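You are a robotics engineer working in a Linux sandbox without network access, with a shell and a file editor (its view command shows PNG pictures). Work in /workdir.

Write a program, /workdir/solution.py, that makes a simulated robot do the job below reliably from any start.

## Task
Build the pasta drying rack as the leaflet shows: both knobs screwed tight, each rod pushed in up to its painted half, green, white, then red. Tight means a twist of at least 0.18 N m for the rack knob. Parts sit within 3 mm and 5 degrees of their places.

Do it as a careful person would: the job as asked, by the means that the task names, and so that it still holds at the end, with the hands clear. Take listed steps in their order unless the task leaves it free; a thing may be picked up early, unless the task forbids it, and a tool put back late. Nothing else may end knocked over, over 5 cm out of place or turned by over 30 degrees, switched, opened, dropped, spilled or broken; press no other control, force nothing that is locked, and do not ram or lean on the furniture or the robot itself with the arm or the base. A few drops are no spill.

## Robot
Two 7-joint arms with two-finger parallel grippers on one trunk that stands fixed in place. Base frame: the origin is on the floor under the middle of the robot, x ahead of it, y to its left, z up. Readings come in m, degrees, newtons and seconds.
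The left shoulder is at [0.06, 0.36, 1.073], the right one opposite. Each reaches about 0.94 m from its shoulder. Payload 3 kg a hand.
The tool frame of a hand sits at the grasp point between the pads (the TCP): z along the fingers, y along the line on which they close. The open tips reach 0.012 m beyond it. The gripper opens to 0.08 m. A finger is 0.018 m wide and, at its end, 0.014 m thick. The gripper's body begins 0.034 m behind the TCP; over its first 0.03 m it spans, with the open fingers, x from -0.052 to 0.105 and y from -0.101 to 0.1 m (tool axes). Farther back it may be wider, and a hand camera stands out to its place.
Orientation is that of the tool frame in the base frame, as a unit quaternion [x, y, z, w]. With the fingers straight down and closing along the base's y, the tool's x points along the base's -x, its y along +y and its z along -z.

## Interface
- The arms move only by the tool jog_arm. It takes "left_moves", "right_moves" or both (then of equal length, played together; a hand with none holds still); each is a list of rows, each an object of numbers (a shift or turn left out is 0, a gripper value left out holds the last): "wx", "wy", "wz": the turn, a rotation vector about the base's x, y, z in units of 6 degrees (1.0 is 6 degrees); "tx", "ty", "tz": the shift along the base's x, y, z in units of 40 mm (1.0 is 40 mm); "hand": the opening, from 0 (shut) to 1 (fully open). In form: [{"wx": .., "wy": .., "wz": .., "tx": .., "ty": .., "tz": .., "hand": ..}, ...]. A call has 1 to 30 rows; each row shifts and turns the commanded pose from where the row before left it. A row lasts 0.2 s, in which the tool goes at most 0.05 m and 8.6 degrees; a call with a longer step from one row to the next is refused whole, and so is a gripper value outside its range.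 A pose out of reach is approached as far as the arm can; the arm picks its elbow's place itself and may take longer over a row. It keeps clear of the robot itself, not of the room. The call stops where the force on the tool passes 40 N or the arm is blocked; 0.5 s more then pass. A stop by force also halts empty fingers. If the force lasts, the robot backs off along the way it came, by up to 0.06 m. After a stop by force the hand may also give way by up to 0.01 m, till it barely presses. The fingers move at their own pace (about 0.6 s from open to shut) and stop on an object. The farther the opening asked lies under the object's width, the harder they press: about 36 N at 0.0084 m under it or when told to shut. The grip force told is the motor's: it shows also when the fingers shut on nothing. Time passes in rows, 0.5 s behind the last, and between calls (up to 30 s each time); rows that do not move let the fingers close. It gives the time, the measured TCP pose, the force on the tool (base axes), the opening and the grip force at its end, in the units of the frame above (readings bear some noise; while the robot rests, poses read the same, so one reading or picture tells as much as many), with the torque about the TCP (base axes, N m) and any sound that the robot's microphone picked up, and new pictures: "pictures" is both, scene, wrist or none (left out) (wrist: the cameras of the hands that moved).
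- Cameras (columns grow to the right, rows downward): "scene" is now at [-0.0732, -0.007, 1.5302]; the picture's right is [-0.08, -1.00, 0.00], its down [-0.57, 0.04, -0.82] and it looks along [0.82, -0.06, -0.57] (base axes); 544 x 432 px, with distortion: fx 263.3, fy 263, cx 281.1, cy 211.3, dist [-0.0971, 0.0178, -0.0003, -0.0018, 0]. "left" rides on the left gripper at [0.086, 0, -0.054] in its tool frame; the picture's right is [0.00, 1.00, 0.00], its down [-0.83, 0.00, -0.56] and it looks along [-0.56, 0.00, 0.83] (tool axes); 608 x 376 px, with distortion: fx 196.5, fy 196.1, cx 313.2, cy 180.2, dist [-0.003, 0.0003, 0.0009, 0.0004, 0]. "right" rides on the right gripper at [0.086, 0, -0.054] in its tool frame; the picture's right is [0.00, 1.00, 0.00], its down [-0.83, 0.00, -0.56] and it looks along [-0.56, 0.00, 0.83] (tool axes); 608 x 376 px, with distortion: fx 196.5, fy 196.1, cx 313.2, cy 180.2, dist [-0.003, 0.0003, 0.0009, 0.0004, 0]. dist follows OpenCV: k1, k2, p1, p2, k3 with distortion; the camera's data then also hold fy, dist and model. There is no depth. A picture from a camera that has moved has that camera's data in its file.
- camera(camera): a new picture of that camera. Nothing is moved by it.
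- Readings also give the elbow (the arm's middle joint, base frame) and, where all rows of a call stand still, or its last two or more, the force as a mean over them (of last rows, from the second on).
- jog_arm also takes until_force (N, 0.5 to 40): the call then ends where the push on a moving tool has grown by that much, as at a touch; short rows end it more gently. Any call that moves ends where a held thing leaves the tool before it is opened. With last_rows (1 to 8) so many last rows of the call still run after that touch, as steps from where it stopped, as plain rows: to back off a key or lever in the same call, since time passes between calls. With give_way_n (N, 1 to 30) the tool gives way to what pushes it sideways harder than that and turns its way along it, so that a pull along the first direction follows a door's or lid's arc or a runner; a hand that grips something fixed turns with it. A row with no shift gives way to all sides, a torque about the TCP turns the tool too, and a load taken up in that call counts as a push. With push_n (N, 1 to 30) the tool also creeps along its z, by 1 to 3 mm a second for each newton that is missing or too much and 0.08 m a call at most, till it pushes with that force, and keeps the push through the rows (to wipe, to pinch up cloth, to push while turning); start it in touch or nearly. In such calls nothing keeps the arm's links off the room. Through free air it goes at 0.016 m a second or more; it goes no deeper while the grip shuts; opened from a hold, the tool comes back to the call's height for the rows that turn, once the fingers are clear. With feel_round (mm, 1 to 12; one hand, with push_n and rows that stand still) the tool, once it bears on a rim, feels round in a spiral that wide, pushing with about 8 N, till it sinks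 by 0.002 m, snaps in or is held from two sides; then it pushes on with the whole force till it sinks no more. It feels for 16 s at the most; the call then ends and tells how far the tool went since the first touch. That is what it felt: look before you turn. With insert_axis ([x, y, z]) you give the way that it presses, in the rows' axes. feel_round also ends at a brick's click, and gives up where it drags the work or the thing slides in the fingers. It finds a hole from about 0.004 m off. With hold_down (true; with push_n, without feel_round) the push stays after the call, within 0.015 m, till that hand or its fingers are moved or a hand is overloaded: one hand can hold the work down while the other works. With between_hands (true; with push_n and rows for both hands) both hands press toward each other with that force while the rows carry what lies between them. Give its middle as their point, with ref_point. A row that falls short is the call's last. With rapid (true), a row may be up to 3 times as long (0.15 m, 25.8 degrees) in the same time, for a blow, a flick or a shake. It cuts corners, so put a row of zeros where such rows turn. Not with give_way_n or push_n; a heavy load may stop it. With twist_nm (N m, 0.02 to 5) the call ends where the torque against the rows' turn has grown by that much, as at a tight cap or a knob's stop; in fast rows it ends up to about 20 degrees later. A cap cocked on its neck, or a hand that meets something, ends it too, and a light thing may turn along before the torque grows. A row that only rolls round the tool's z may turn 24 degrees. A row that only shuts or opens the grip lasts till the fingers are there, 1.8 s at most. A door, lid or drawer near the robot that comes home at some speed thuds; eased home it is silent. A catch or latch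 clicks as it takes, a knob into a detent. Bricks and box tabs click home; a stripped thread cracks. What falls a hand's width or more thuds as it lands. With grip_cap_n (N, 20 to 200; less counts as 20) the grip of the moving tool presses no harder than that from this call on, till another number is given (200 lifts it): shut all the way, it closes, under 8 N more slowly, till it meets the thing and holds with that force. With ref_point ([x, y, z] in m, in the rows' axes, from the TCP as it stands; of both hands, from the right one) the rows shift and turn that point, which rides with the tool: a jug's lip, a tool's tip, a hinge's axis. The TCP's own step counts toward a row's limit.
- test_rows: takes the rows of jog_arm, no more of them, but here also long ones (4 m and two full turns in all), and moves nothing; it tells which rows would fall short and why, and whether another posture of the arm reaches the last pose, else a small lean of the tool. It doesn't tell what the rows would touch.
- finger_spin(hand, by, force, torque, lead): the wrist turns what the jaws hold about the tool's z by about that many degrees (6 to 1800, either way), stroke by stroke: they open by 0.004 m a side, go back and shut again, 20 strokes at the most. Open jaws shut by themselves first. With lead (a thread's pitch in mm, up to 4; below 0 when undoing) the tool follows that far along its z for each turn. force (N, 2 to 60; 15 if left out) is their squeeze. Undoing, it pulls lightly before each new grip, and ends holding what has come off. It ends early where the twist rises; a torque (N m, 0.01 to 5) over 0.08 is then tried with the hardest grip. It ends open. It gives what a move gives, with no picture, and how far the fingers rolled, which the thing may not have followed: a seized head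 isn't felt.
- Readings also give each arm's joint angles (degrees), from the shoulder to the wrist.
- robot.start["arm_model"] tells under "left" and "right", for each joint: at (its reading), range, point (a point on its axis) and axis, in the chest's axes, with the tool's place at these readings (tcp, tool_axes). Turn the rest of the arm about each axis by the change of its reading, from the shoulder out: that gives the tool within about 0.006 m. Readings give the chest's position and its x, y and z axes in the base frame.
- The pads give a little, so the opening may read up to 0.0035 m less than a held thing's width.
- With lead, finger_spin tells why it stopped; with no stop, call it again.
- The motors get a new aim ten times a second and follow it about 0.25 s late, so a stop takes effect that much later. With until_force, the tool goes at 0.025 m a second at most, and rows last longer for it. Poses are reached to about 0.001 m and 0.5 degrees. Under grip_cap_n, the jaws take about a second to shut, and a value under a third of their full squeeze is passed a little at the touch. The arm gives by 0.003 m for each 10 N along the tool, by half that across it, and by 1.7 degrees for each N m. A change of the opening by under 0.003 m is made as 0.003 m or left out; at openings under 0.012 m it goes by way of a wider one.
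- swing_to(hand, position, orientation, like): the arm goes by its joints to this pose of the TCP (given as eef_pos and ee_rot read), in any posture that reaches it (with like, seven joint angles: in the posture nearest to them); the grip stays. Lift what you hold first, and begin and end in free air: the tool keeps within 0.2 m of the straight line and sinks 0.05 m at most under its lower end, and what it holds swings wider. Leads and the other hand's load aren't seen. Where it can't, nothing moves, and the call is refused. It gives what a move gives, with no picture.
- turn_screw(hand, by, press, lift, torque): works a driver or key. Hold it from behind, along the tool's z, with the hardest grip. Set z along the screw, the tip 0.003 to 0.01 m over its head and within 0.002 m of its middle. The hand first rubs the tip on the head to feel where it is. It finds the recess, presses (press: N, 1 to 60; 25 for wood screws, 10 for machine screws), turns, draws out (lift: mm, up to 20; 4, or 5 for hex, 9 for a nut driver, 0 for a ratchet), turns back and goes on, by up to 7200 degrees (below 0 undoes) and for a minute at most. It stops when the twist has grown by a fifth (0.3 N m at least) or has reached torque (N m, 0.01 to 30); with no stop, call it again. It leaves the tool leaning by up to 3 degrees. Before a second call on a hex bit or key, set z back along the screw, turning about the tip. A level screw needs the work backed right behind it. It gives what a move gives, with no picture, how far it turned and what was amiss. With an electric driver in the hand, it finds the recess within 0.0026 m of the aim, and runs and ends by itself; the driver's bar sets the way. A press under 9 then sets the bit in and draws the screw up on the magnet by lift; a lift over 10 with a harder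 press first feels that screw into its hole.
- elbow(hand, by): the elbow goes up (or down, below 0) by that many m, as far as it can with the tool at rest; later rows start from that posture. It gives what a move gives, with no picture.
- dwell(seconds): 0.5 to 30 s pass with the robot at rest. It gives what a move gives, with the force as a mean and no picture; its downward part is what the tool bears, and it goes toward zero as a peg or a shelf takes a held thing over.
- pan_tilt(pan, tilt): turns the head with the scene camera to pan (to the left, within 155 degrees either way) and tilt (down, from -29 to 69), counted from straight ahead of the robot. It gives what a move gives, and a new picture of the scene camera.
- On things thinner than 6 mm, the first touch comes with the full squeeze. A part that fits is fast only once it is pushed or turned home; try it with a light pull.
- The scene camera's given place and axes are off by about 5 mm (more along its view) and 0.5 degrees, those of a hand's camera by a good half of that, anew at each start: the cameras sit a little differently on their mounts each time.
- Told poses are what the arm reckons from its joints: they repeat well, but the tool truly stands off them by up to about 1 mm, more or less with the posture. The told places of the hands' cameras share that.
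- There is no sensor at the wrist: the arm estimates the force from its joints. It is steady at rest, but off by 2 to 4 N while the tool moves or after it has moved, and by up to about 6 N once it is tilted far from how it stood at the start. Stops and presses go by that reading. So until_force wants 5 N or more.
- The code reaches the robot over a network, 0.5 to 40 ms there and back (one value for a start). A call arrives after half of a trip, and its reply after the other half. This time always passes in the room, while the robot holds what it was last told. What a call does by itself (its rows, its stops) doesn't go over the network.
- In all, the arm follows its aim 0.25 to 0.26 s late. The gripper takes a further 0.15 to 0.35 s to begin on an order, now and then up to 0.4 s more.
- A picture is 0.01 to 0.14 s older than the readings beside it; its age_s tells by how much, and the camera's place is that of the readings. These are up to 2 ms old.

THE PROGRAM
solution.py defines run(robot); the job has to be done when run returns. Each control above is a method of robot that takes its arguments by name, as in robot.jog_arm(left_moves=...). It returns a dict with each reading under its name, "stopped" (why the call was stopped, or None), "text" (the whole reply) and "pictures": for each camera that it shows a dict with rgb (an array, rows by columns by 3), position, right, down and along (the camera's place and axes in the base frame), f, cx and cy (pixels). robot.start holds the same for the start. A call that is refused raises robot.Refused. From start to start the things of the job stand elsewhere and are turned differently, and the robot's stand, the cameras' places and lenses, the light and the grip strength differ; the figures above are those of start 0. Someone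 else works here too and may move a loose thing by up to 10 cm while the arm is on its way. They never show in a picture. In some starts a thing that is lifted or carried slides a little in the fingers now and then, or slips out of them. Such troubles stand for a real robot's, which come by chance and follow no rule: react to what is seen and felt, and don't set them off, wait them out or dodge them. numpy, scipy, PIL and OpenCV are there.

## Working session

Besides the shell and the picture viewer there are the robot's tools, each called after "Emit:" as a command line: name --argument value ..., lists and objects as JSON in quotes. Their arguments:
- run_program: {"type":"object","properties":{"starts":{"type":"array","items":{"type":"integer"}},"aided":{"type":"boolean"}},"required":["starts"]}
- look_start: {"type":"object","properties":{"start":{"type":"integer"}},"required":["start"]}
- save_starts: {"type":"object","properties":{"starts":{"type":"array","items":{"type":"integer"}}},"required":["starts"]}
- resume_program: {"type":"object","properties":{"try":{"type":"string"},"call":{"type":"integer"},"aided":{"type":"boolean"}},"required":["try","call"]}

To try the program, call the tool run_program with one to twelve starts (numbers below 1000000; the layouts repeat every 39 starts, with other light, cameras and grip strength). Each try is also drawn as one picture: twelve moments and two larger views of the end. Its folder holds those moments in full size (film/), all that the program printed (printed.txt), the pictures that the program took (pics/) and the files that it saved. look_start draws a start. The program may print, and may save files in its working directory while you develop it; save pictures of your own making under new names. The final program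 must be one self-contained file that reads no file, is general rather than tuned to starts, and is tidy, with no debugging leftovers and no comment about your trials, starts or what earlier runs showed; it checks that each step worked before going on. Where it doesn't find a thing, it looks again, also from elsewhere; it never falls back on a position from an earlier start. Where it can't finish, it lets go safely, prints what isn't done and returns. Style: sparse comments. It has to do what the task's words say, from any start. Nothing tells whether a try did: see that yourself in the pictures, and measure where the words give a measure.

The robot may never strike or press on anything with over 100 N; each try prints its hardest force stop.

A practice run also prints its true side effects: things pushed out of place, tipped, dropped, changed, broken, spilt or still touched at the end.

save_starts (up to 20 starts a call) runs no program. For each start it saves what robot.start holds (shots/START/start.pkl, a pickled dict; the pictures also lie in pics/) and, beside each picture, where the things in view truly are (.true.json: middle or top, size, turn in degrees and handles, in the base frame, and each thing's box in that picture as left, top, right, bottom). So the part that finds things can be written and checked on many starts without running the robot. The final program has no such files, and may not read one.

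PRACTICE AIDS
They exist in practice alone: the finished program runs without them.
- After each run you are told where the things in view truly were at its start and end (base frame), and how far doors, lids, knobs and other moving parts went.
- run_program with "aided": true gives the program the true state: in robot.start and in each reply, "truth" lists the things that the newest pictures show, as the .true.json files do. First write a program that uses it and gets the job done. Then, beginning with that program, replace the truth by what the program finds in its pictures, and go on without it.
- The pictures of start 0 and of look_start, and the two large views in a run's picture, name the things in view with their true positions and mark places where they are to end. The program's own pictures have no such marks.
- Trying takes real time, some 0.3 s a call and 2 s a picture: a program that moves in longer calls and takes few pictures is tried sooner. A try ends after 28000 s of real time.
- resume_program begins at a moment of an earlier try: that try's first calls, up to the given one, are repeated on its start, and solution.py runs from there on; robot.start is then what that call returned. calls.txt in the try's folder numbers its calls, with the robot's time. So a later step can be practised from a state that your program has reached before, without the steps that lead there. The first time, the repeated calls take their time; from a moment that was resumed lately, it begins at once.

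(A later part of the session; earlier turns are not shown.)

```bash
cd /workdir; cat mk.sh; wc -l src/*.py; cat src/a_head.py src/b_shapes.py
```

```text
#!/bin/bash
cd /workdir; cat src/[a-z]_*.py > solution.py
[ "$1" = final ] || cat devlog.py >> solution.py
python3 -m py_compile solution.py && wc -l solution.py
   69 src/a_head.py
  146 src/b_shapes.py
  248 src/c_vision.py
  158 src/d_arm.py
  628 src/e_job.py
    4 src/x_run.py
 1253 total
"""Builds the pasta drying rack: posts, rail, knobs, then the rods by colour."""
import collections
import contextlib
import itertools

import cv2
import numpy as np
from scipy.spatial import ConvexHull
from scipy.spatial.transform import Rotation

X, Y, Z = np.eye(3)
TABLE = 0.76
WOOD, DARK, GREEN, WHITE, RED, BLACK, OTHER = range(7)


# ---------------------------------------------------------------- poses (4 x 4)

def move(*p):
    pose = np.eye(4)
    pose[:3, 3] = p[0] if len(p) == 1 else p
    return pose


def turn(axis, degrees=1.0):
    pose = np.eye(4)
    pose[:3, :3] = Rotation.from_rotvec(np.asarray(axis, float) * degrees, degrees=True).as_matrix()
    return pose


def inverse(pose):
    return np.linalg.inv(pose)


def apply(pose, points):
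    return np.asarray(points, float) @ pose[:3, :3].T + pose[:3, 3]


def place(pose):
    return pose[:3, 3].copy()


def heading(pose):
    return np.degrees(np.arctan2(pose[1, 0], pose[0, 0]))


def rotation_between(a, b):
    return Rotation.from_matrix(b[:3, :3] @ a[:3, :3].T).as_rotvec(degrees=True)


def raised(pose, height):
    return move(0, 0, height) @ pose


def level(pose):
    return move(place(pose)) @ turn(Z, heading(pose))


def swung(pose, centre, degrees):
    """The pose turned about the vertical through a point."""
    return move(centre) @ turn(Z, degrees) @ move(-centre) @ pose


def norm(v):
    return np.linalg.norm(v, axis=-1)


def unit(v):
    return v / (norm(v)[..., None] + 1e-12)


# ---------------------------------------------------------------- shapes of the kit

class Solid:
    """A convex piece. Each edge is: its ends, its two faces' normals, the way outward."""

    def __init__(self, colour, points, holes=()):
        points = np.array(points, float)
        hull = ConvexHull(points)
        self.colour = colour
        self.planes = np.unique(hull.equations.round(6), axis=0)
        self.centre = (points.min(0) + points.max(0)) / 2
        self.radius = norm(points - self.centre).max()
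        edges = []
        for i, k in itertools.product(range(len(hull.simplices)), range(3)):
            j = hull.neighbors[i, k]
            a, b = hull.equations[[i, j], :3]
            if j > i and a @ b < 0.999:
                edges.append([*points[np.delete(hull.simplices[i], k)], a, b, a + b])
        self.first_hole = len(edges)
        for rim, normal in holes:
            for a, b in zip(rim, np.roll(rim, 1, 0)):
                edges.append([a, b, normal, normal, unit((a + b) / 2 - rim.mean(0))])
        self.edges = np.array(edges)


def ring(centre, axis, radius, corners=24):
    angle = (np.arange(corners) + 0.5) * 2 * np.pi / corners
    u, v = np.roll(axis, 1), np.roll(axis, 2)
    return np.array(centre) + radius / np.cos(np.pi / corners) ** (1 if corners == 4 else 0.5) * (
        np.outer(np.cos(angle), u) + np.outer(np.sin(angle), v))


def block(colour, half_x, half_y, low, high, at=(0, 0), holes=()):
    return Solid(colour, list(itertools.product(
        (at[0] - half_x, at[0] + half_x), (at[1] - half_y, at[1] + half_y), (low, high))), holes)


def turned(colour, axis, profile, holes=()):
    return Solid(colour, np.vstack([ring(axis * t, axis, r) for t, r in profile]), holes)


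SOCKET_Y, SOCKET_FLOOR, BASE_TOP, COLLAR_TOP = 0.14, 0.007, 0.0214, 0.0377
TENON, POST_TOP, STUD_TOP = 0.031, 0.191, 0.229
RAIL_HALF, HOLE_PITCH = np.array([0.013, 0.1587, 0.015]), 0.035
RAIL_HEIGHT = SOCKET_FLOOR + POST_TOP + RAIL_HALF[2]
ROD_HALF, PAINT_END = 0.118, -0.013
BOARD_TOP, HOLDER_TOP, PEDESTAL_TOP, RAIL_REST, ROD_REST = 0.0132, 0.047, 0.034, 0.037, 0.0295
HOLDERS = [(0.004, -0.055), (0.076, -0.055)]
PEDESTALS = [(-0.075, -0.055), (-0.075, 0.025)]
CRADLES = [0.036 * k for k in range(3, -4, -1)]

BASE = [block(WOOD, 0.0692, 0.1694, 0.0007, BASE_TOP)] + [
    block(WOOD, 0.0195, 0.0195, BASE_TOP, COLLAR_TOP, (0, y), [(ring((0, y, COLLAR_TOP), Z, 0.008, 4), Z)])
    for y in (-SOCKET_Y, SOCKET_Y)]
POST = [block(WOOD, 0.0115, 0.0115, TENON, POST_TOP), block(WOOD, 0.0075, 0.0075, 0, TENON),
        turned(OTHER, Z, [(POST_TOP, 0.004), (STUD_TOP, 0.004)])]
RAIL = [block(WOOD, RAIL_HALF[0], RAIL_HALF[1], -RAIL_HALF[2], RAIL_HALF[2], holes=(
    [(ring((s * 0.0118, k * HOLE_PITCH, 0), X, 0.006, 16), s * X) for k in range(-3, 4) for s in (-1, 1)]
    + [(ring((0, y, s * 0.013), Z, 0.0042, 12), s * Z) for y in (-SOCKET_Y, SOCKET_Y) for s in (-1, 1)]))]
KNOB = [turned(WOOD, Z, [(0.0006, 0.0159), (0.0204, 0.0159), (0.024, 0.01395), (0.0262, 0.01115)],
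               [(ring((0, 0, 0.0006), Z, 0.0042, 12), -Z)])]
ROD = {colour: [turned(colour, X, [(-ROD_HALF, 0.0052), (-0.115, 0.0075), (PAINT_END, 0.0075)]),
                turned(WOOD, X, [(PAINT_END, 0.006), (0.114, 0.006), (ROD_HALF, 0.004)])]
       for colour in (GREEN, WHITE, RED, OTHER)}
POST_BOARD = ([block(DARK, 0.1095, 0.0995, 0.0005, BOARD_TOP)]
              + [block(DARK, 0.0145, 0.0145, BOARD_TOP, HOLDER_TOP, at) for at in HOLDERS]
              + [block(DARK, 0.022, 0.022, BOARD_TOP, PEDESTAL_TOP, at) for at in PEDESTALS])
RAIL_BOARD = [block(DARK, 0.0345, 0.1695, 0.0005, BOARD_TOP)]
ROD_BOARD = [block(DARK, 0.1445, 0.1205, 0.0005, BOARD_TOP)]


def gripper(opening):
    solids = [block(OTHER, 0.034, 0.102, -0.16, -0.033), block(OTHER, 0.035, 0.03, -0.085, -0.034, (0.07, 0))]
    for side in (-1, 1):
        solids.append(block(BLACK, 0.0086, 0.0048, -0.0068, 0.0094, (0.0003, side * (opening / 2 + 0.0047))))
        for outline in ([(0.0096, 0.009), (0.0155, 0.009), (0.0096, -0.007), (0.018, -0.007)],
                        [(0.0096, -0.007), (0.019, -0.007), (0.032, -0.024), (0.033, -0.036), (0.008, -0.036)]):
            solids.append(Solid(OTHER, [(x, side * (opening / 2 + y), z) for y, z in outline for x in (-0.009, 0.009)]))
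    return solids


def turns(axis, step):
    return [turn(axis, angle) for angle in range(0, 360, step)]


# For a stray part: its width in the grip, where to take it, how it may lie, and the turns that leave it alike.
Kind = collections.namedtuple('Kind', 'width grip lies twins')
POST_KIND = Kind(0.023, move(0, 0, 0.16), [move(-0.1, 0, 0.0115) @ turn(Y, 90)], turns(Z, 90))
RAIL_KIND = Kind(0.026, move(0, HOLE_PITCH / 2, 0.004) @ turn(Z, 90),
                 [move(0, 0, 0.015), move(0, 0, 0.013) @ turn(Y, 90)], turns(Z, 180))
KNOB_KIND = Kind(0.031, move(0, 0, 0.016), [move(0, 0, 0), move(-0.013, 0, 0.016) @ turn(Y, 90),
                                            move(0, 0, 0.0265) @ turn(Y, 180)], turns(Z, 15))
ROD_KIND = Kind(0.014, move(-0.035, 0, 0.006), [move(0, 0, 0.007)], turns(X, 10))


class Thing:
    def __init__(self, solids, pose):
        self.solids, self.pose = solids, pose

    def outline(self, pose=None):
        edges = np.vstack([solid.edges for solid in self.solids])
        return apply(self.pose if pose is None else pose, np.linspace(edges[:, 0], edges[:, 1], 9).reshape(-1, 3))

    def distance(self, pose):
        """How far its farthest corner is from where it would be in another pose."""
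        return norm(self.outline(pose) - self.outline()).max()

    def contains(self, points):
        local = apply(inverse(self.pose), points)
        return any((local @ s.planes[:, :3].T + s.planes[:, 3]).max(1).min() < 0 for s in self.solids)


class Part(Thing):
    """A piece of the kit. It has a slot on the board that leads its tray, and a seat on the base."""

    def __init__(self, solids, kind, tray, slot, base, seat=None):
        self.kind, self.tray, self.slot, self.base, self.seat = kind, tray, slot, base, seat
        super().__init__(solids, self.home)
        tray.append(self)

    @property
    def home(self):
        return self.tray[0].pose @ self.slot

    @property
    def goal(self):
        return self.base.pose @ self.seat


def first_hit(things, eye, rays):
    """For each ray from the eye: the index of the thing it meets first, and that spot's colour."""
    depth = np.full(len(rays), np.inf)
    owner, colour = np.full(len(rays), -1), np.full(len(rays), OTHER)
    rays = unit(rays)
    for index, thing in enumerate(things):
        start, ways = apply(inverse(thing.pose), eye), rays @ thing.pose[:3, :3]
        for solid in thing.solids:
            near = np.flatnonzero(norm(np.cross(ways, solid.centre - start)) < solid.radius)
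            slope = ways[near] @ solid.planes[:, :3].T
            at = -(solid.planes[:, :3] @ start + solid.planes[:, 3]) / (slope + 1e-12)
            enter = np.where(slope < 0, at, 0).max(1, initial=0)
            hit = (enter > 0) & (enter < np.where(slope >= 0, at, 9).min(1, initial=9)) & (enter < depth[near])
            depth[near[hit]], owner[near[hit]], colour[near[hit]] = enter[hit], index, solid.colour
    return owner, colour
```

```bash
cd /workdir; cat src/c_vision.py src/d_arm.py
```

```text
# ---------------------------------------------------------------- vision

# Typical log(R/B), log(R/G) and log(G) of each colour against the table top, and their spreads.
TINTS = np.array([[0.6, 0.225, -0.4], [0.58, 0.3, -1.1], [0.0, -0.35, -0.5], [0.1, 0.04, 0.0],
                  [0.88, 0.78, -0.9], [0.1, 0.05, -1.5], [0, 0, 0]], np.float32)
SPREADS = np.array([[0.16, 0.08, 0.6], [0.2, 0.1, 0.45], [0.2, 0.15, 0.7], [0.16, 0.1, 0.45],
                    [0.28, 0.2, 0.7], [0.5, 0.25, 0.5], [9, 9, 9]], np.float32)
OUTLINE, CREASE, HOLE = range(3)


class View:
    """An undistorted picture, its camera's pose, and where the grippers were."""

    def __init__(self, picture, pose, hands, scene, greys):
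        self.pose, self.hands = pose, hands
        self.lens = np.array([[picture['f'], 0, picture['cx']],
                              [0, picture.get('fy', picture['f']), picture['cy']], [0, 0, 1]])
        self.image = cv2.undistort(np.asarray(picture['rgb'], np.float32), self.lens,
                                   np.array(picture.get('dist', np.zeros(5)), float))
        self.grey = self._table_colour(scene, greys)

    def _table_colour(self, scene, greys):
        """The table's brightness in this picture, with its usual hue in this camera's."""
        spots = np.mgrid[0.58:0.98:0.008, -0.4:0.62:0.008, TABLE:TABLE + 1].reshape(3, -1).T
        seen = self.read(self.project(spots)[0][None])[0][self.shows(spots, scene)]
        seen = seen[(np.abs(np.log((seen[:, 0] + 4) / (seen[:, 2] + 4)) + 0.07) < 0.33) & (seen[:, 1] > 70)]
        if len(seen) > 150:
            greys.append(np.median(seen, 0))
        greys = np.array(greys or [(140, 143, 150)], np.float32)
        return np.median(greys / greys[:, 1:2], 0) * greys[-1, 1]

    def shows(self, points, scene=()):
        """Which points are in the picture and hidden neither by a hand nor by these things."""
        inside, eye = self.project(points)[1], place(self.pose)
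        inside[inside] = first_hit(self.hands + list(scene), eye, points[inside] - eye)[0] < 0
        return inside

    def project(self, points):
        local = apply(inverse(self.pose), points) @ self.lens.T
        pixels = local[..., :2] / np.maximum(local[..., 2:], 1e-3)
        inside = ((pixels > 4) & (pixels < np.array(self.image.shape[1::-1]) - 5)).all(-1)
        return pixels, inside & (local[..., 2] > 0.02)

    def rays(self, pixels):
        return np.c_[pixels, np.ones(len(pixels))] @ inverse(self.lens).T @ self.pose[:3, :3].T

    def read(self, pixels):
        return cv2.remap(self.image, pixels.astype(np.float32), None, cv2.INTER_LINEAR,
                         borderMode=cv2.BORDER_REPLICATE)

    def likeness(self, rgb, colour):
        r, g, b = np.moveaxis(np.log((rgb + 4) / (self.grey + 4)), -1, 0)
        far = (((np.stack([r - b, r - g, g], -1) - TINTS[colour]) / SPREADS[colour]) ** 2).sum(-1)
        return 1 / (1 + (far / 4.5) ** 2)


class Edges:
    """Points along a thing's visible edges, each with the edge strength found across it."""

    def __init__(self, view, thing, scene, span):
        self.view, self.thing, self.span = view, thing, span
        self._sample()
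        self._keep_visible(scene + view.hands)
        self.score = self._measure() if len(self.points) else np.zeros((0, 4 * span + 1), np.float32)

    def _sample(self):
        view, pose = self.view, self.thing.pose
        eye = apply(inverse(pose), place(view.pose))
        solids = self.thing.solids
        a, b, n1, n2, out = np.vstack([s.edges for s in solids]).transpose(1, 0, 2)
        hole = np.concatenate([np.arange(len(s.edges)) >= s.first_hole for s in solids])
        colour = np.concatenate([np.full(len(s.edges), s.colour) for s in solids])
        f1, f2 = ((unit(eye - a) * n).sum(1) for n in (n1, n2))
        kind = np.select([hole & (f1 > 0.4), f1 * f2 < 0, (np.minimum(f1, f2) > 0.12) & ((n1 * n2).sum(1) < 0.75)],
                         [HOLE, OUTLINE, CREASE], -1)
        length = norm(b - a)
        count = np.where((kind >= 0) & (colour != OTHER), np.ceil(length / 0.001), 0).astype(int)
        edge = np.repeat(np.arange(len(a)), count)
        along = (np.arange(len(edge)) - (np.cumsum(count) - count)[edge] + 0.5) / count[edge]
        points = apply(pose, a[edge] + along[:, None] * (b - a)[edge])
        step = ((b - a) / np.maximum(count, 1)[:, None])[edge] @ pose[:3, :3].T
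        pixels, inside = view.project(points)
        gone = np.cumsum(inside * norm(view.project(points + step)[0] - pixels) / np.where(hole[edge], 2, 4))
        keep = np.flatnonzero(np.diff(np.floor(gone), prepend=0) > 0)
        self.edge, self.points, self.pixels = edge[keep], points[keep], pixels[keep]
        self.kind, self.inner = kind[self.edge], colour[self.edge]
        sight = self.points - place(view.pose)
        across = np.cross(step[keep], sight)
        across *= np.sign((across * (out[self.edge] @ pose[:3, :3].T)).sum(1))[:, None]
        normals = across @ view.pose[:3, :2] / np.diag(view.lens)[:2]
        self.normals = unit(normals)
        self.gain = across / (norm(normals) * (sight @ view.pose[:3, 2]) + 1e-18)[:, None]

    def _keep_visible(self, scene):
        scene = [self.thing] + [t for t in scene if t is not self.thing]
        (owner, colour), (beyond, self.outer) = (
            first_hit(scene, place(self.view.pose), self.view.rays(self.pixels + side * self.normals))
            for side in (-1.5, 2))
        keep = (owner == 0) & (colour == self.inner) & ((self.kind == OUTLINE) | (beyond == 0))
        keep &= ~np.isin(beyond, [i for i, t in enumerate(scene) if i and t in self.view.hands])
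        for name in 'edge points pixels kind inner outer normals gain'.split():
            setattr(self, name, getattr(self, name)[keep])
        self.clear = (self.kind == HOLE) | (self.inner != self.outer)
        self.weight = np.where(self.clear, 1, 0.4) / np.sqrt(1 + np.bincount(self.edge)[self.edge] / 12)

    def _measure(self):
        offsets = np.arange(-2 * self.span - 5, 2 * self.span + 6) / 2
        line = self.pixels[:, None] + offsets[:, None] * self.normals[:, None]
        beside = (self.normals[:, ::-1] * [-1, 1])[:, None] * np.where(self.kind == HOLE, 0.5, 1.3)[:, None, None]
        rgb = sum(self.view.read(line + k * beside) for k in (-1, 0, 1)) / 3
        inner, outer = rgb[:, 1:-9], rgb[:, 9:-1]
        slope = norm(rgb[:, 2:-2][:, 4:] + rgb[:, 2:-2][:, 3:-1] - rgb[:, 2:-2][:, 1:-3] - rgb[:, 2:-2][:, :-4])
        left, middle, right = slope[:, :-2], slope[:, 1:-1], slope[:, 2:]
        self.found = offsets[5:-5] + np.clip((right - left) / (4 * (2 * middle - left - right) + 1e-6), -0.25, 0.25)
        own, other, kind = self.inner[:, None], self.outer[:, None], self.kind[:, None]
        like = self.view.likeness
        brighter = np.tanh(6 * np.log((inner[..., 1] + 4) / (outer[..., 1] + 4)))
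        fitting = np.select(
            [kind == HOLE, other == OTHER, (own == WOOD) & (other == DARK), (own == DARK) & (other == WOOD)],
            [like(outer, own) * np.maximum(-brighter, 0), like(inner, own) * (1 - 0.75 * like(outer, own)),
             like(inner, own) * like(outer, other) * (0.6 + 0.4 * brighter),
             like(inner, own) * like(outer, other) * (0.6 - 0.4 * brighter)],
            like(inner, own) * like(outer, other))
        strength = np.tanh((middle / (0.22 * (rgb[:, 5:-5].mean(-1) + 30))) ** 2)
        return (strength * fitting * (middle >= left) * (middle > right)).astype(np.float32)

    def support(self):
        """For each of the thing's axes: the plain edge points that the picture bears out, and all."""
        borne = self.score[:, 2 * self.span - 3:2 * self.span + 4].max(1, initial=0) > 0.2
        share = unit(self.gain @ self.thing.pose[:3, :3]) ** 2 * self.clear[:, None]
        return np.array([borne @ share, share.sum(0)])


class Freedom:
    """Lets things or views move as one in a frame, or each alike in its own; spreads in mm and degrees."""

    def __init__(self, members, spreads, frame=None):
        self.members, self.frame = members, frame
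        self.spreads = np.array(spreads, float) * np.repeat([1e-3, np.pi / 180], 3)
        self.used = np.zeros(6)

    def slopes(self, edges):
        slopes = np.zeros((len(edges.points), 6))
        for member, sign in ((edges.thing, 1), (edges.view, -1)):
            if member in self.members:
                frame = member.pose if self.frame is None else self.frame
                lever = np.cross(edges.points - place(frame), edges.gain)
                slopes += sign * np.c_[edges.gain @ frame[:3, :3], lever @ frame[:3, :3]]
        return slopes * self.spreads

    def shift(self, step):
        self.used += step
        step = step * self.spreads
        change = move(step[:3]) @ turn(np.degrees(step[3:]))
        for member in self.members:
            frame = member.pose if self.frame is None else self.frame
            member.pose = frame @ change @ inverse(frame) @ member.pose


def fit(views, things, scene, freedoms, span=16, pads=False):
    """Moves the freedoms until the things' edges lie on the pictures'. Gives the share that does."""
    random = np.random.default_rng(0)
    for reach in (span, span // 2, 3, 3):
        edges = [Edges(view, thing, scene, reach) for view in views for thing in things + view.hands[:pads]]
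        score, weight = np.vstack([e.score for e in edges]), np.concatenate([e.weight for e in edges])
        if len(score) < 8:
            return 0.0
        found = np.vstack([e.found for e in edges if len(e.points)])
        slopes = np.vstack([np.hstack([f.slopes(e) for f in freedoms]) for e in edges])
        used = np.concatenate([f.used for f in freedoms])
        step = np.zeros(len(used))
        if reach > 3:
            step = _search(score * weight[:, None], slopes, used, random)
        for window in (1.6, 1.1, 0.8, 0.7):
            near = score * np.exp(-0.5 * ((found - (slopes @ step)[:, None]) / window) ** 2)
            rows, best = np.arange(len(near)), near.argmax(1)
            pull = slopes.T * near[rows, best] * weight / 0.5 ** 2
            step = np.linalg.solve(pull @ slopes + np.eye(len(step)), pull @ found[rows, best] - used)
        for freedom, part in zip(freedoms, step.reshape(-1, 6)):
            freedom.shift(part)
    borne, seen = sum(e.support() for e in edges)
    return min(borne.sum() / max(seen.sum(), 12), ((borne + 2) / (seen + 2)).min() + 0.15)


def _search(score, slopes, used, random):
    """Tries many steps of each freedom in turn, ever finer, for the most edge strength."""
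    step = np.zeros(len(used))
    centre = score.shape[1] // 2
    for scale, blur in ((1.2, 4), (0.5, 3), (0.2, 2), (0.08, 1.5)):
        kernel = np.exp(-0.5 * (np.arange(-8, 9) / blur) ** 2).astype(np.float32)
        soft = np.minimum(cv2.filter2D(score.astype(np.float32), -1, kernel[None], borderType=cv2.BORDER_CONSTANT),
                          1.2 * score.max(1, keepdims=True))
        for first in range(0, len(used), 6):
            block = slice(first, first + 6)
            rows = np.flatnonzero(slopes[:, block].any(1))
            if not len(rows) or norm(slopes[rows, block]).max() < 1:
                continue
            thin = len(rows) // 300 + 1
            rows = rows[::thin]
            tries = np.vstack([np.zeros(6), scale * random.normal(size=(600, 6)) * slopes[:, block].any(0)])
            index = np.rint(2 * (slopes[rows] @ step + tries @ slopes[rows, block].T)).astype(int) + centre
            gain = thin * (soft[rows, np.clip(index, 0, 2 * centre)] * (np.abs(index - centre) <= centre)).sum(1)
            step[block] += tries[np.argmax(gain - 0.5 * norm(used[block] + step[block] + tries) ** 2)]
    return step


def search(views, solids, rest, around, reach, headings, scene=()):
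    """Where a thing lying in the pose `rest` best matches the pictures' colours, near a place."""
    inner, outer, colours = [], [], []
    for solid in solids:
        corners = apply(rest, solid.edges[:, :2].reshape(-1, 3))
        low, high = corners.min(0), corners.max(0)
        if solid.colour == OTHER or any(solid is not s and s.radius > 3 * solid.radius for s in solids):
            continue
        half, middle = (high - low)[:2] / 2, (high + low)[:2] / 2
        angle = np.linspace(0, 2 * np.pi, 24, endpoint=False)
        rim = np.c_[np.cos(angle), np.sin(angle)]
        rim /= np.abs(rim).max(1, keepdims=True)
        height = np.full(len(rim), high[2] - min(0.007, (high[2] - low[2]) / 4))
        inner.append(np.c_[middle + rim * np.maximum(half - 0.008, half / 3), height])
        outer.append(np.c_[middle + rim * (half + 0.008), height])
        colours += [solid.colour] * len(rim)
    inner, outer, colours = np.vstack(inner), np.vstack(outer), np.array(colours)
    cell, level = 0.003, inner[:, 2].mean()
    size, border = int(reach / cell), int(np.abs(outer[:, :2]).max() * 1.5 / cell) + 2
    ticks = np.arange(-size - border, size + border + 1) * cell
    grid = np.stack(np.meshgrid(around[0] + ticks, around[1] + ticks, [level], indexing='ij'), -1)[:, :, 0]
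    maps = {colour: np.zeros(grid.shape[:2], np.float32) for colour in set(colours)}
    weight = np.full(grid.shape[:2], 1e-3, np.float32)
    for view in views:
        pixels, inside = view.project(grid)[0], view.shows(grid, scene)
        weight += inside
        for colour in maps:
            maps[colour] += inside * view.likeness(view.read(pixels), colour)
    results = []
    for angle in headings:
        total = 0
        for points, sign in ((inner, 1), (outer, -0.7)):
            cells = np.rint(apply(turn(Z, angle), points)[:, :2] / cell).astype(int) + border
            for (i, j), colour in zip(cells, colours):
                window = np.s_[i:i + 2 * size + 1, j:j + 2 * size + 1]
                total = total + sign * maps[colour][window] / weight[window]
        i, j = np.unravel_index(total.argmax(), total.shape)
        spot = np.array([around[0] + (i - size) * cell, around[1] + (j - size) * cell, 0])
        results.append((total[i, j] / len(inner), move(spot) @ turn(Z, angle) @ rest))
    return sorted(results, key=lambda r: -r[0])



# ---------------------------------------------------------------- arms

class Failed(Exception):
    """A step did not work out and may be tried again."""


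def tool_pose(position, yaw=0, lean=0, side=0):
    """Fingers down, then leaning their tips forward and to the left, then turned about the vertical."""
    return move(position) @ turn(Z, yaw) @ turn(X, side) @ turn(Y, 180 - lean)


class Arm:
    def __init__(self, job, name, side):
        self.job, self.name, self.side = job, name, side
        self.shoulder = np.array([0.06, 0.36 * side, 1.073])
        self.rest = tool_pose((0.48, 0.5 * side, 1.1))
        self.aim = self.pose
        self.sag = np.zeros(6)
        self.held = self.grip = None
        self.greys = []
        picture = job.state['pictures'][name]
        camera = move(picture['position'])
        camera[:3, :3] = np.array([picture['right'], picture['down'], picture['along']]).T
        self.mount = inverse(self.pose) @ camera

    @property
    def pose(self):
        pose = move(self.job.state[self.name + '_eef_pos'])
        pose[:3, :3] = Rotation.from_quat(self.job.state[self.name + '_ee_rot']).as_matrix()
        return pose

    @property
    def opening(self):
        return self.job.state[self.name + '_opening']

    def spare(self, *poses):
        """How much reach is left at the farthest of these poses."""
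        def left_over(pose):
            wrist = apply(pose, -0.207 * Z) - self.shoulder
            along = wrist @ pose[:3, 2]
            return 0.716 - np.hypot(along, norm(wrist - along * pose[:3, 2]) - 0.088)
        return min(map(left_over, poses))

    def choose(self, holds, poses):
        """The first hold on a part that reaches all its poses with ease, else the one that reaches best."""
        return max(holds, key=lambda hold: min(0.012, self.spare(*(pose @ hold for pose in poses))))

    def within_reach(self, pose):
        way = unit((self.shoulder - place(pose)) * [1, 1, 0])
        return move(1.3 * max(0.015 - self.spare(pose), 0) * way) @ pose

    def bearing(self, point):
        return np.degrees(np.arctan2(*(point - self.shoulder)[1::-1]))

    def exact(self, pose):
        """The aim that ends at this pose, given how the arm last stood off its aim."""
        return move(place(pose) - self.sag[:3]) @ turn(-self.sag[3:]) @ move(-place(pose)) @ pose

    def rows(self, poses, step=0.048, spin=8.4):
        rows = []
        for pose in poses:
            shift, rotation = place(pose) - place(self.aim), rotation_between(self.aim, pose)
            count = int(np.ceil(max(norm(shift) / step, norm(rotation) / spin, 1)))
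            values = np.r_[shift / 0.04, rotation / 6] / count
            rows += [dict(zip(('tx', 'ty', 'tz', 'wx', 'wy', 'wz'), values.tolist())) for _ in range(count)]
            self.aim = pose
        return rows

    def call(self, name, **arguments):
        try:
            reply = self.job.state = getattr(self.job.robot, name)(**arguments)
        except self.job.robot.Refused as refusal:
            self.aim = self.pose
            raise Failed(f'the {self.name} arm refused: {refusal}')
        if self.held:
            self.held.pose = self.pose @ self.grip
            if 'left the tool' in reply['text'] or self.opening < 0.003:
                self.held, self.aim = None, self.pose
                raise Failed('a part slipped out of the fingers')
        return reply

    def jog(self, rows, **options):
        """Plays rows. False if they ended at the touch or twist that was asked for."""
        for first in range(0, len(rows), 30):
            reply = self.call('jog_arm', **{self.name + '_moves': rows[first:first + 30]}, **options)
            short = 'out of reach' in reply['text']
            if reply['stopped'] or short:
                self.aim = self.pose
                if short or 'asked' not in reply['text']:
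                    raise Failed(f"the {self.name} arm {'fell short' if short else 'was stopped'}")
                return False
        return True

    def go(self, *poses, step=0.048, spin=8.4, opening=None, **options):
        rows = self.rows(poses, step, spin)
        if opening is not None:
            rows[0]['hand'] = opening / 0.08
        return self.jog(rows, **options)

    def bring(self, *poses, **options):
        """Moves the held part through poses of its own."""
        return self.go(*(self.exact(pose @ inverse(self.grip)) for pose in poses), **options)

    def slide(self, shift, **options):
        return self.go(move(shift) @ self.aim, **options)

    def press(self, shift, force, step=0.004):
        """Goes straight on until it touches. True if it did."""
        start = self.aim
        if self.slide(shift, step=step, until_force=force):
            return False
        self.aim = move(unit(shift) * ((place(self.pose) - place(start)) @ unit(shift))) @ start
        return True

    def fingers(self, opening):
        self.jog([{'hand': opening / 0.08}])

    def release(self, opening):
        """Opens, and draws the fingers back along themselves."""
        self.held = None
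        self.jog([{'hand': opening / 0.08}] + self.rows([self.aim @ move(-0.04 * Z)], 0.02))

    def park(self):
        """Goes up and back to its resting place."""
        x, y, z = place(self.aim)
        if norm(place(self.aim) - place(self.rest)) > 0.01:
            self.go(move(max(min(0.6 - x, 0), -0.08), 0, max(1.08 - z, 0)) @ self.aim, self.rest)

    def withdraw(self):
        """Backs out of whatever it was at, parks, and takes up its plain posture."""
        if not self.held:
            self.fingers(min(self.opening + 0.008, 0.08))
            way = -0.04 * self.aim[:3, 2]
        elif self.held.solids in ROD.values():
            way = -0.13 * self.held.pose[:3, 0] * (self.aim[0, 3] > 0.6)
        else:
            way = 0.07 * Z
        for motion in (lambda: self.slide(way, step=0.02), self.park):
            with contextlib.suppress(Failed):
                motion()
        angles = self.job.state[self.name + '_joint angles']
        if max(abs(angles[2]), abs(angles[4])) > 45 and norm(place(self.pose) - place(self.rest)) < 0.15:
            self.call('swing_to', hand=self.name, position=place(self.rest).tolist(), like=[0, -20, 0, 135, 0, 60, 0],
                      orientation=Rotation.from_matrix(self.rest[:3, :3]).as_quat().tolist())
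            self.aim = self.pose

    def look(self):
        """Lets the arm come to rest, notes how it stands off its aim, and takes a picture."""
        self.call('dwell', seconds=0.5)
        off = np.r_[place(self.pose) - place(self.aim), rotation_between(self.aim, self.pose)]
        limit = np.repeat([0.002, 0.6], 3)
        self.sag = np.clip(off, -limit, limit)
        picture = self.job.robot.camera(camera=self.name)['pictures'][self.name]
        arms = sorted(self.job.arms, key=lambda arm: arm is not self)
        hands = [Thing(gripper(arm.opening), arm.pose) for arm in arms]
        return View(picture, self.pose @ self.mount, hands, self.job.scene, self.greys)
```

```bash
cd /workdir; sed -n 1,330p src/e_job.py
```

```text
# ---------------------------------------------------------------- the job

SEEN, FAINT = 0.5, 0.35
ROD_ORDER = [GREEN] * 2 + [WHITE] * 3 + [RED] * 2
NUDGES = [np.array([x, y, 0]) * 0.003 for x, y in ((0, 0), (0, 0), (1, 0), (-1, 0), (0, 1), (0, -1))]
THREAD_PITCH, THREAD_LENGTH, KNOB_GRIP = 0.00125, 0.0075, 0.018
RAIL_HOLD = tool_pose((0, HOLE_PITCH / 2, 0.009), 90, -35)
ROLLS = (0, 20, 40, 55)


def carry_along(group, pose):
    change = pose @ inverse(group[0].pose)
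    for thing in group:
        thing.pose = change @ thing.pose


class Job:
    def __init__(self, robot):
        self.robot, self.state = robot, robot.start
        self.arms = self.left, self.right = Arm(self, 'left', 1), Arm(self, 'right', -1)
        # A group is a thing on the table, followed by the parts that it carries.
        self.groups = [[Thing(solids, move(0, 0, TABLE))] for solids in (BASE, POST_BOARD, ROD_BOARD, RAIL_BOARD)]
        self.rack, post_tray, rod_tray, rail_tray = self.groups
        self.base, *self.boards = (group[0] for group in self.groups)
        self.posts = [Part(POST, POST_KIND, post_tray, move(*at, HOLDER_TOP - TENON), self.base, move(0, y, SOCKET_FLOOR))
                      for at, y in zip(HOLDERS, (-SOCKET_Y, SOCKET_Y))]
        self.knobs = [Part(KNOB, KNOB_KIND, post_tray, move(*at, PEDESTAL_TOP), self.base, move(0, y, RAIL_TOP))
                      for at, y in zip(PEDESTALS, (-SOCKET_Y, SOCKET_Y))]
        self.rail = Part(RAIL, RAIL_KIND, rail_tray, move(0, 0, RAIL_REST), self.base, move(0, 0, RAIL_HEIGHT))
        self.rods = [Part(ROD[OTHER], ROD_KIND, rod_tray, move(0, y, ROD_REST), self.base) for y in CRADLES]
        self.scene = [thing for group in self.groups for thing in group]
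        self.last_overview = None, None
        self.to_turn = 0

    def other(self, arm):
        return self.right if arm is self.left else self.left

    def holder(self):
        return next((arm for arm in self.arms if arm.held), None)

    def regroup(self, part, group=None):
        for other in self.groups:
            if part in other:
                other.remove(part)
        if group is not None:
            group.append(part)

    # ---- finding things

    def align(self, views, group, spreads, span=16, need=SEEN):
        """Fits a group as one piece. Keeps the result only if the pictures bear it out."""
        before = group[0].pose
        if fit(views, group, self.scene, [Freedom(group, spreads, before)], span) > need:
            return True
        carry_along(group, before)
        return False

    def find(self, views, group, around, reach):
        """Searches the table for a group that stands on its first member."""
        lead = group[0]
        before = lead.pose
        in_the_way = [self.base] if lead.solids is RAIL_BOARD else []
        found = search(views, lead.solids, move(0, 0, TABLE), around, reach, range(-30, 31, 3), in_the_way)
        for pose in found[:3]:
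            carry_along(group, pose)
            if self.align(views, group, (8, 12, 0, 0, 0, 1.5), 20):
                return True
        carry_along(group, before)
        return False

    def survey(self):
        """Finds the kit, and from several sides of it how the hand cameras sit on their mounts."""
        left, right = self.arms
        right.go(tool_pose((0.56, -0.25, 1.1), 10), opening=0.08)
        left.go(tool_pose((0.6, 0.2, 1.1)), opening=0.08)
        shots = {arm: [arm.look()] for arm in self.arms}
        for views in shots.values():
            fit(views, [], [], [Freedom(views, (2.5, 2.5, 5, 0, 0, 0))], 12, pads=True)
        self.keep_mounts(shots)
        missing = self.groups
        for y in (None, 0.35, 0.05):
            if y is not None:
                left.go(tool_pose((0.58, y, 1.16)))
                shots[left].append(left.look())
            missing = [g for g in missing if not self.find(shots[left] + shots[right], g, (0.78, 0.1), 0.5)]
            if not missing:
                break
        else:
            raise Failed('the kit was not found')
        for arm, at, yaw, lean in ((left, (-0.16, 0.12, 0.3), -50, 12), (right, (-0.2, -0.26, 0.27), 50, 15),
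                                   (right, (-0.24, -0.36, 0.24), -10, 10), (left, (-0.17, 0.03, 0.26), 45, 10)):
            arm.go(arm.within_reach(tool_pose(place(self.base.pose) + at, yaw, lean)))
            shots[arm].append(arm.look())
        views = shots[left] + shots[right]
        self.read_rods(shots[right])
        freedoms = ([Freedom(own, (1.5, 1.5, 2, 0.25, 0.25, 0.25)) for own in shots.values()]
                    + [Freedom(group, (3, 3, 0, 0, 0, 0.5), group[0].pose) for group in self.groups]
                    + [Freedom([self.rail], (1, 2, 0, 0, 0, 0.3))]
                    + [Freedom([view], (0.3, 0.3, 0.3, 0.05, 0.05, 0.05)) for view in views])
        if fit(views, [t for t in self.scene if t not in self.knobs], self.scene, freedoms, 8, pads=True) < SEEN:
            raise Failed('the pictures of the kit do not agree')
        for own in freedoms[-len(views):]:
            own.shift(-own.used)
        self.keep_mounts(shots)
        right.park()

    @staticmethod
    def keep_mounts(shots):
        for arm, views in shots.items():
            arm.mount = inverse(views[0].hands[0].pose) @ views[0].pose

    def read_rods(self, views):
        """Tells the rods by the colour of their painted halves, and gives each its hole."""
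        def colour_of(rod):
            paint = apply(rod.pose, np.outer(np.linspace(-0.1, -0.03, 8), X))
            votes = dict.fromkeys(ROD_ORDER, 0)
            for view in views:
                seen = view.read(view.project(paint)[0][None])[0][view.shows(paint)]
                for colour in votes:
                    votes[colour] += view.likeness(seen, colour).sum()
            return max(votes, key=votes.get)

        self.locate(views, self.rods[0].tray)
        colours = {rod: colour_of(rod) for rod in self.rods}
        self.rods.sort(key=lambda rod: (ROD_ORDER.index(colours[rod]), -rod.pose[1, 3]))
        if [colours[rod] for rod in self.rods] != ROD_ORDER:
            raise Failed('the colours of the rods are not clear')
        for hole, rod in enumerate(self.rods):
            rod.solids, rod.seat = ROD[colours[rod]], move(0, (3 - hole) * HOLE_PITCH, RAIL_HEIGHT)

    def overview(self):
        """Looks at the rack and the parts on its left from above."""
        if self.last_overview[0] is not self.state:
            self.right.park()
            self.left.go(self.left.within_reach(tool_pose(place(self.base.pose) + (-0.19, 0.12, 0.32), 0, 24)))
            views = [self.left.look()]
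            self.last_overview = self.state, views
            self.locate(views, self.rack)
        return self.last_overview[1]

    def look_down(self, spot):
        """Two views of a place on the table, from above the height of the rack."""
        arm = self.left if spot[1] > self.base.pose[1, 3] - 0.13 else self.right
        self.other(arm).park()
        views = []
        for yaw in (-35, 35):
            arm.go(arm.within_reach(swung(tool_pose((spot[0] - 0.1, spot[1], TABLE + 0.32)), spot, yaw)))
            views.append(arm.look())
        return views

    def locate(self, views, group):
        """Makes sure of where the rack or a board stands, which may have been moved."""
        lead = group[0]
        carry_along(group, raised(lead.pose, TABLE - lead.pose[2, 3]))
        if not (self.align(views, group, (3, 3, 0, 0, 0, 0.7)) or self.align(views, group, (12, 12, 0, 0, 0, 4), 28)
                or self.find(views, group, place(lead.pose), 0.14)):
            raise Failed('the rack or a board is not to be seen')

    # ---- handling parts

    def pick(self, arm, part, hold, opening, width, spreads, above, need=SEEN):
        """Comes down on a part, looking once more just before, and grips it."""
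        if part in part.tray:
            part.slot = inverse(part.tray[0].pose) @ part.pose
            self.regroup(part)
        for _ in range(3):
            before = part.pose
            arm.go(part.pose @ move(above) @ hold, opening=opening)
            if not self.align([arm.look()], [part], spreads, 24, need):
                raise Failed('a part is not where it was')
            if part.distance(before) < 0.005:
                break
        arm.go(arm.exact(part.pose @ move(above / 2) @ hold), arm.exact(part.pose @ hold), step=0.0125)
        arm.fingers(0)
        if abs(arm.opening - width) > 0.003:
            raise Failed('the grip missed')
        off = inverse(part.pose @ hold) @ arm.pose
        arm.grip = inverse(hold @ move(off[0, 3], 0, off[2, 3]) @ turn(Y, rotation_between(np.eye(4), off)[1]))
        arm.held = part

    def see_grip(self, arm, views):
        """Measures how the part has slid and turned between the pads, by a little or by a lot."""
        part, tries = arm.held, []
        starts = [(tilt, 3, 1.2, 12) for tilt in (0, 2.5, -2.5, 5, 7.5, 10)] + [(0, 6, 4, 24), (0, 14, 8, 44)]
        for tilt, slide, swing, span in starts:
            part.pose = arm.pose @ turn(Y, tilt) @ arm.grip
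            freedom = Freedom([part], (slide, 0.3, slide, 0.1, swing, 0.1), arm.pose)
            share = fit(views, [part], self.scene, [freedom], span)
            tries.append((share - 0.002 * span - 0.008 * abs(tilt), part.pose))
            if share > 0.92:
                break
        share, part.pose = max(tries, key=lambda tried: tried[0])
        if share < FAINT:
            raise Failed('the held part cannot be made out')
        arm.grip = inverse(arm.pose) @ part.pose

    def gauge(self, arm):
        """Measures the held part against the rack, from the holding hand and from the other one."""
        views, part = [arm.look(), self.other(arm).look()], arm.held
        self.locate(views, self.rack)
        self.see_grip(arm, views)
        freedoms = [Freedom(self.rack, (1.5, 1, 1, 0, 0, 0.3), self.base.pose),
                    Freedom([part], (1.5, 0.3, 1.5, 0.1, 0.7, 0.1), arm.pose),
                    Freedom(views[1:], (1.5, 1.5, 1.5, 0.15, 0.15, 0.15))]
        fit(views, self.rack + [part], self.scene, freedoms, 8)
        arm.grip = inverse(arm.pose) @ part.pose

    def line_up(self, arm, offset):
        """Holds the part at an offset from its seat, and corrects until it is seen to be there."""
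        part = arm.held
        for _ in range(3):
            arm.bring(part.goal @ offset)
            self.gauge(arm)
            if part.distance(part.goal @ offset) < 0.005:
                return

    def put_down(self, arm, rim, stand_off):
        """Lowers the held part into its seat, trying about it if it lands on the rim."""
        part = arm.held
        for nudge in NUDGES:
            self.line_up(arm, move(stand_off))
            arm.bring(raised(part.goal, stand_off[2]), move(nudge) @ raised(part.goal, rim + 0.01), step=0.012)
            start = arm.aim
            for force in (6, 9):
                arm.press((part.goal[2, 3] - part.pose[2, 3] - 0.005) * Z, force)
                left_over = part.pose[2, 3] - part.goal[2, 3]
                if left_over < 0.003:
                    self.regroup(part, self.rack)
                    return
                if left_over > rim - 0.006:
                    break
            arm.go(start, step=0.015)
        raise Failed('a part does not go in')

    def confirm(self, part, spreads):
        """Checks from above that a part sits in its seat."""
        self.regroup(part)
        views = self.overview()
        part.pose = part.goal
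        if not self.align(views, [part], spreads) or part.distance(part.goal) > 0.004:
            raise Failed('a part does not sit at its place')
        part.pose = part.goal
        self.regroup(part, self.rack)

    # ---- stray parts

    def seek(self, part):
        """Looks for a stray part on its board, where it was last, and over the rest of the table."""
        x, y, _ = place(self.base.pose)
        others = [t for t in self.scene if t is not part and t not in self.boards]
        spots = [(place(part.home), part.tray), (place(part.pose), None), (place(part.goal), self.rack),
                 (np.array([x - 0.06, y + 0.32, 0]), None), (np.array([x - 0.06, y - 0.32, 0]), None)]
        for spot, group in spots:
            views = self.look_down(spot)
            if group:
                self.locate(views, group)
                part.pose = start = part.goal if group is self.rack else part.home
                if self.align(views, [part], (4, 4, 2, 1, 1, 1), 12, 0.7) and part.distance(start) < 0.009:
                    self.regroup(part, group)
                    return
            tries = [(0.65, None)]
            for lying, floor in itertools.product(part.kind.lies, (0, BOARD_TOP, PEDESTAL_TOP)):
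                rest = raised(lying, TABLE + floor)
                for part.pose in search(views, part.solids, rest, spot, 0.2, range(0, 360, 4), others)[:3]:
                    share = fit(views, [part], self.scene, [Freedom([part], (6, 6, 6, 3, 3, 3))])
                    if not any(other.contains([part.outline().mean(0)]) for other in others):
                        tries.append((share, part.pose))
            found = max(tries, key=lambda tried: tried[0])[1]
            part.pose = part.home if found is None else found
            if found is not None:
                return
        raise Failed('a part is lost')

    def has_room(self, pose, opening, part):
        hand = Thing(gripper(opening), pose)
        points = hand.outline()
        return points[:, 2].min() > TABLE + 0.002 and not any(
            thing.contains(points) or hand.contains(thing.outline()) for thing in self.scene if thing is not part)

    def retrieve(self, part):
        """Finds a stray part and puts it back in its slot."""
        self.seek(part)
        if part in part.tray + self.rack:
            return
        width, grip, _, twins = part.kind
        plans = []
        for arm, twin, lean in itertools.product(self.arms, twins, range(-50, 61, 5)):
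            hold = grip @ tool_pose((0, 0, 0), 0, lean)
            there, home = part.pose @ twin @ hold, part.home @ hold
            yaw = heading(there @ turn(Z, 90)) + 90
            twist = abs((yaw - arm.bearing(place(there)) + 180) % 360 - 180)
            if abs(there[2, 1]) < 0.14 and twist < 118 and arm.spare(there, home, raised(there, 0.1)) > 0.008:
                plans.append((max(there[2, 2], home[2, 2]) + abs(there[2, 1]) + twist / 2000, arm, twin, hold))
        for _, arm, twin, hold in sorted(plans, key=lambda plan: plan[0]):
            if all(self.has_room(pose @ hold, width + 0.012, part) for pose in (part.pose @ twin, part.home)):
                break
        else:
            raise Failed('a part lies where it cannot be taken')
        part.pose = part.pose @ twin
        self.other(arm).park()
        arm.go(arm.within_reach(move(-0.1, 0, 0.3) @ part.pose @ hold), move(-0.04, 0, 0.12) @ part.pose @ hold)
        self.pick(arm, part, hold, width + 0.012, width, (2, 2, 2, 1, 1, 1), 0.06 * part.pose[2, :3], FAINT)
        arm.slide(0.06 * Z, step=0.012)
        arm.go(arm.within_reach(move(-0.06, 0, 0.1) @ arm.aim))
        self.lay_back(arm)
        self.seek(part)
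        if part not in part.tray:
            raise Failed('a part did not stay in its slot')

    def lay_back(self, arm):
        """Sets the held part down in its slot."""
        part = arm.held
        self.other(arm).park()
        arm.go(arm.within_reach(move(-0.1, 0, 0.16) @ part.home @ inverse(arm.grip)))
        arm.bring(raised(part.home, 0.05))
        with contextlib.suppress(Failed):
            views = [arm.look()]
            self.locate(views, part.tray)
            self.see_grip(arm, views)
        arm.bring(raised(part.home, 0.04))
        arm.press(-0.043 * Z, 6)
        arm.release(arm.opening + 0.009)
        arm.park()

    # ---- base, posts and rail

    def draw_base_near(self):
        """Draws the base by its collar toward the robot until the rail can be set on it."""
```

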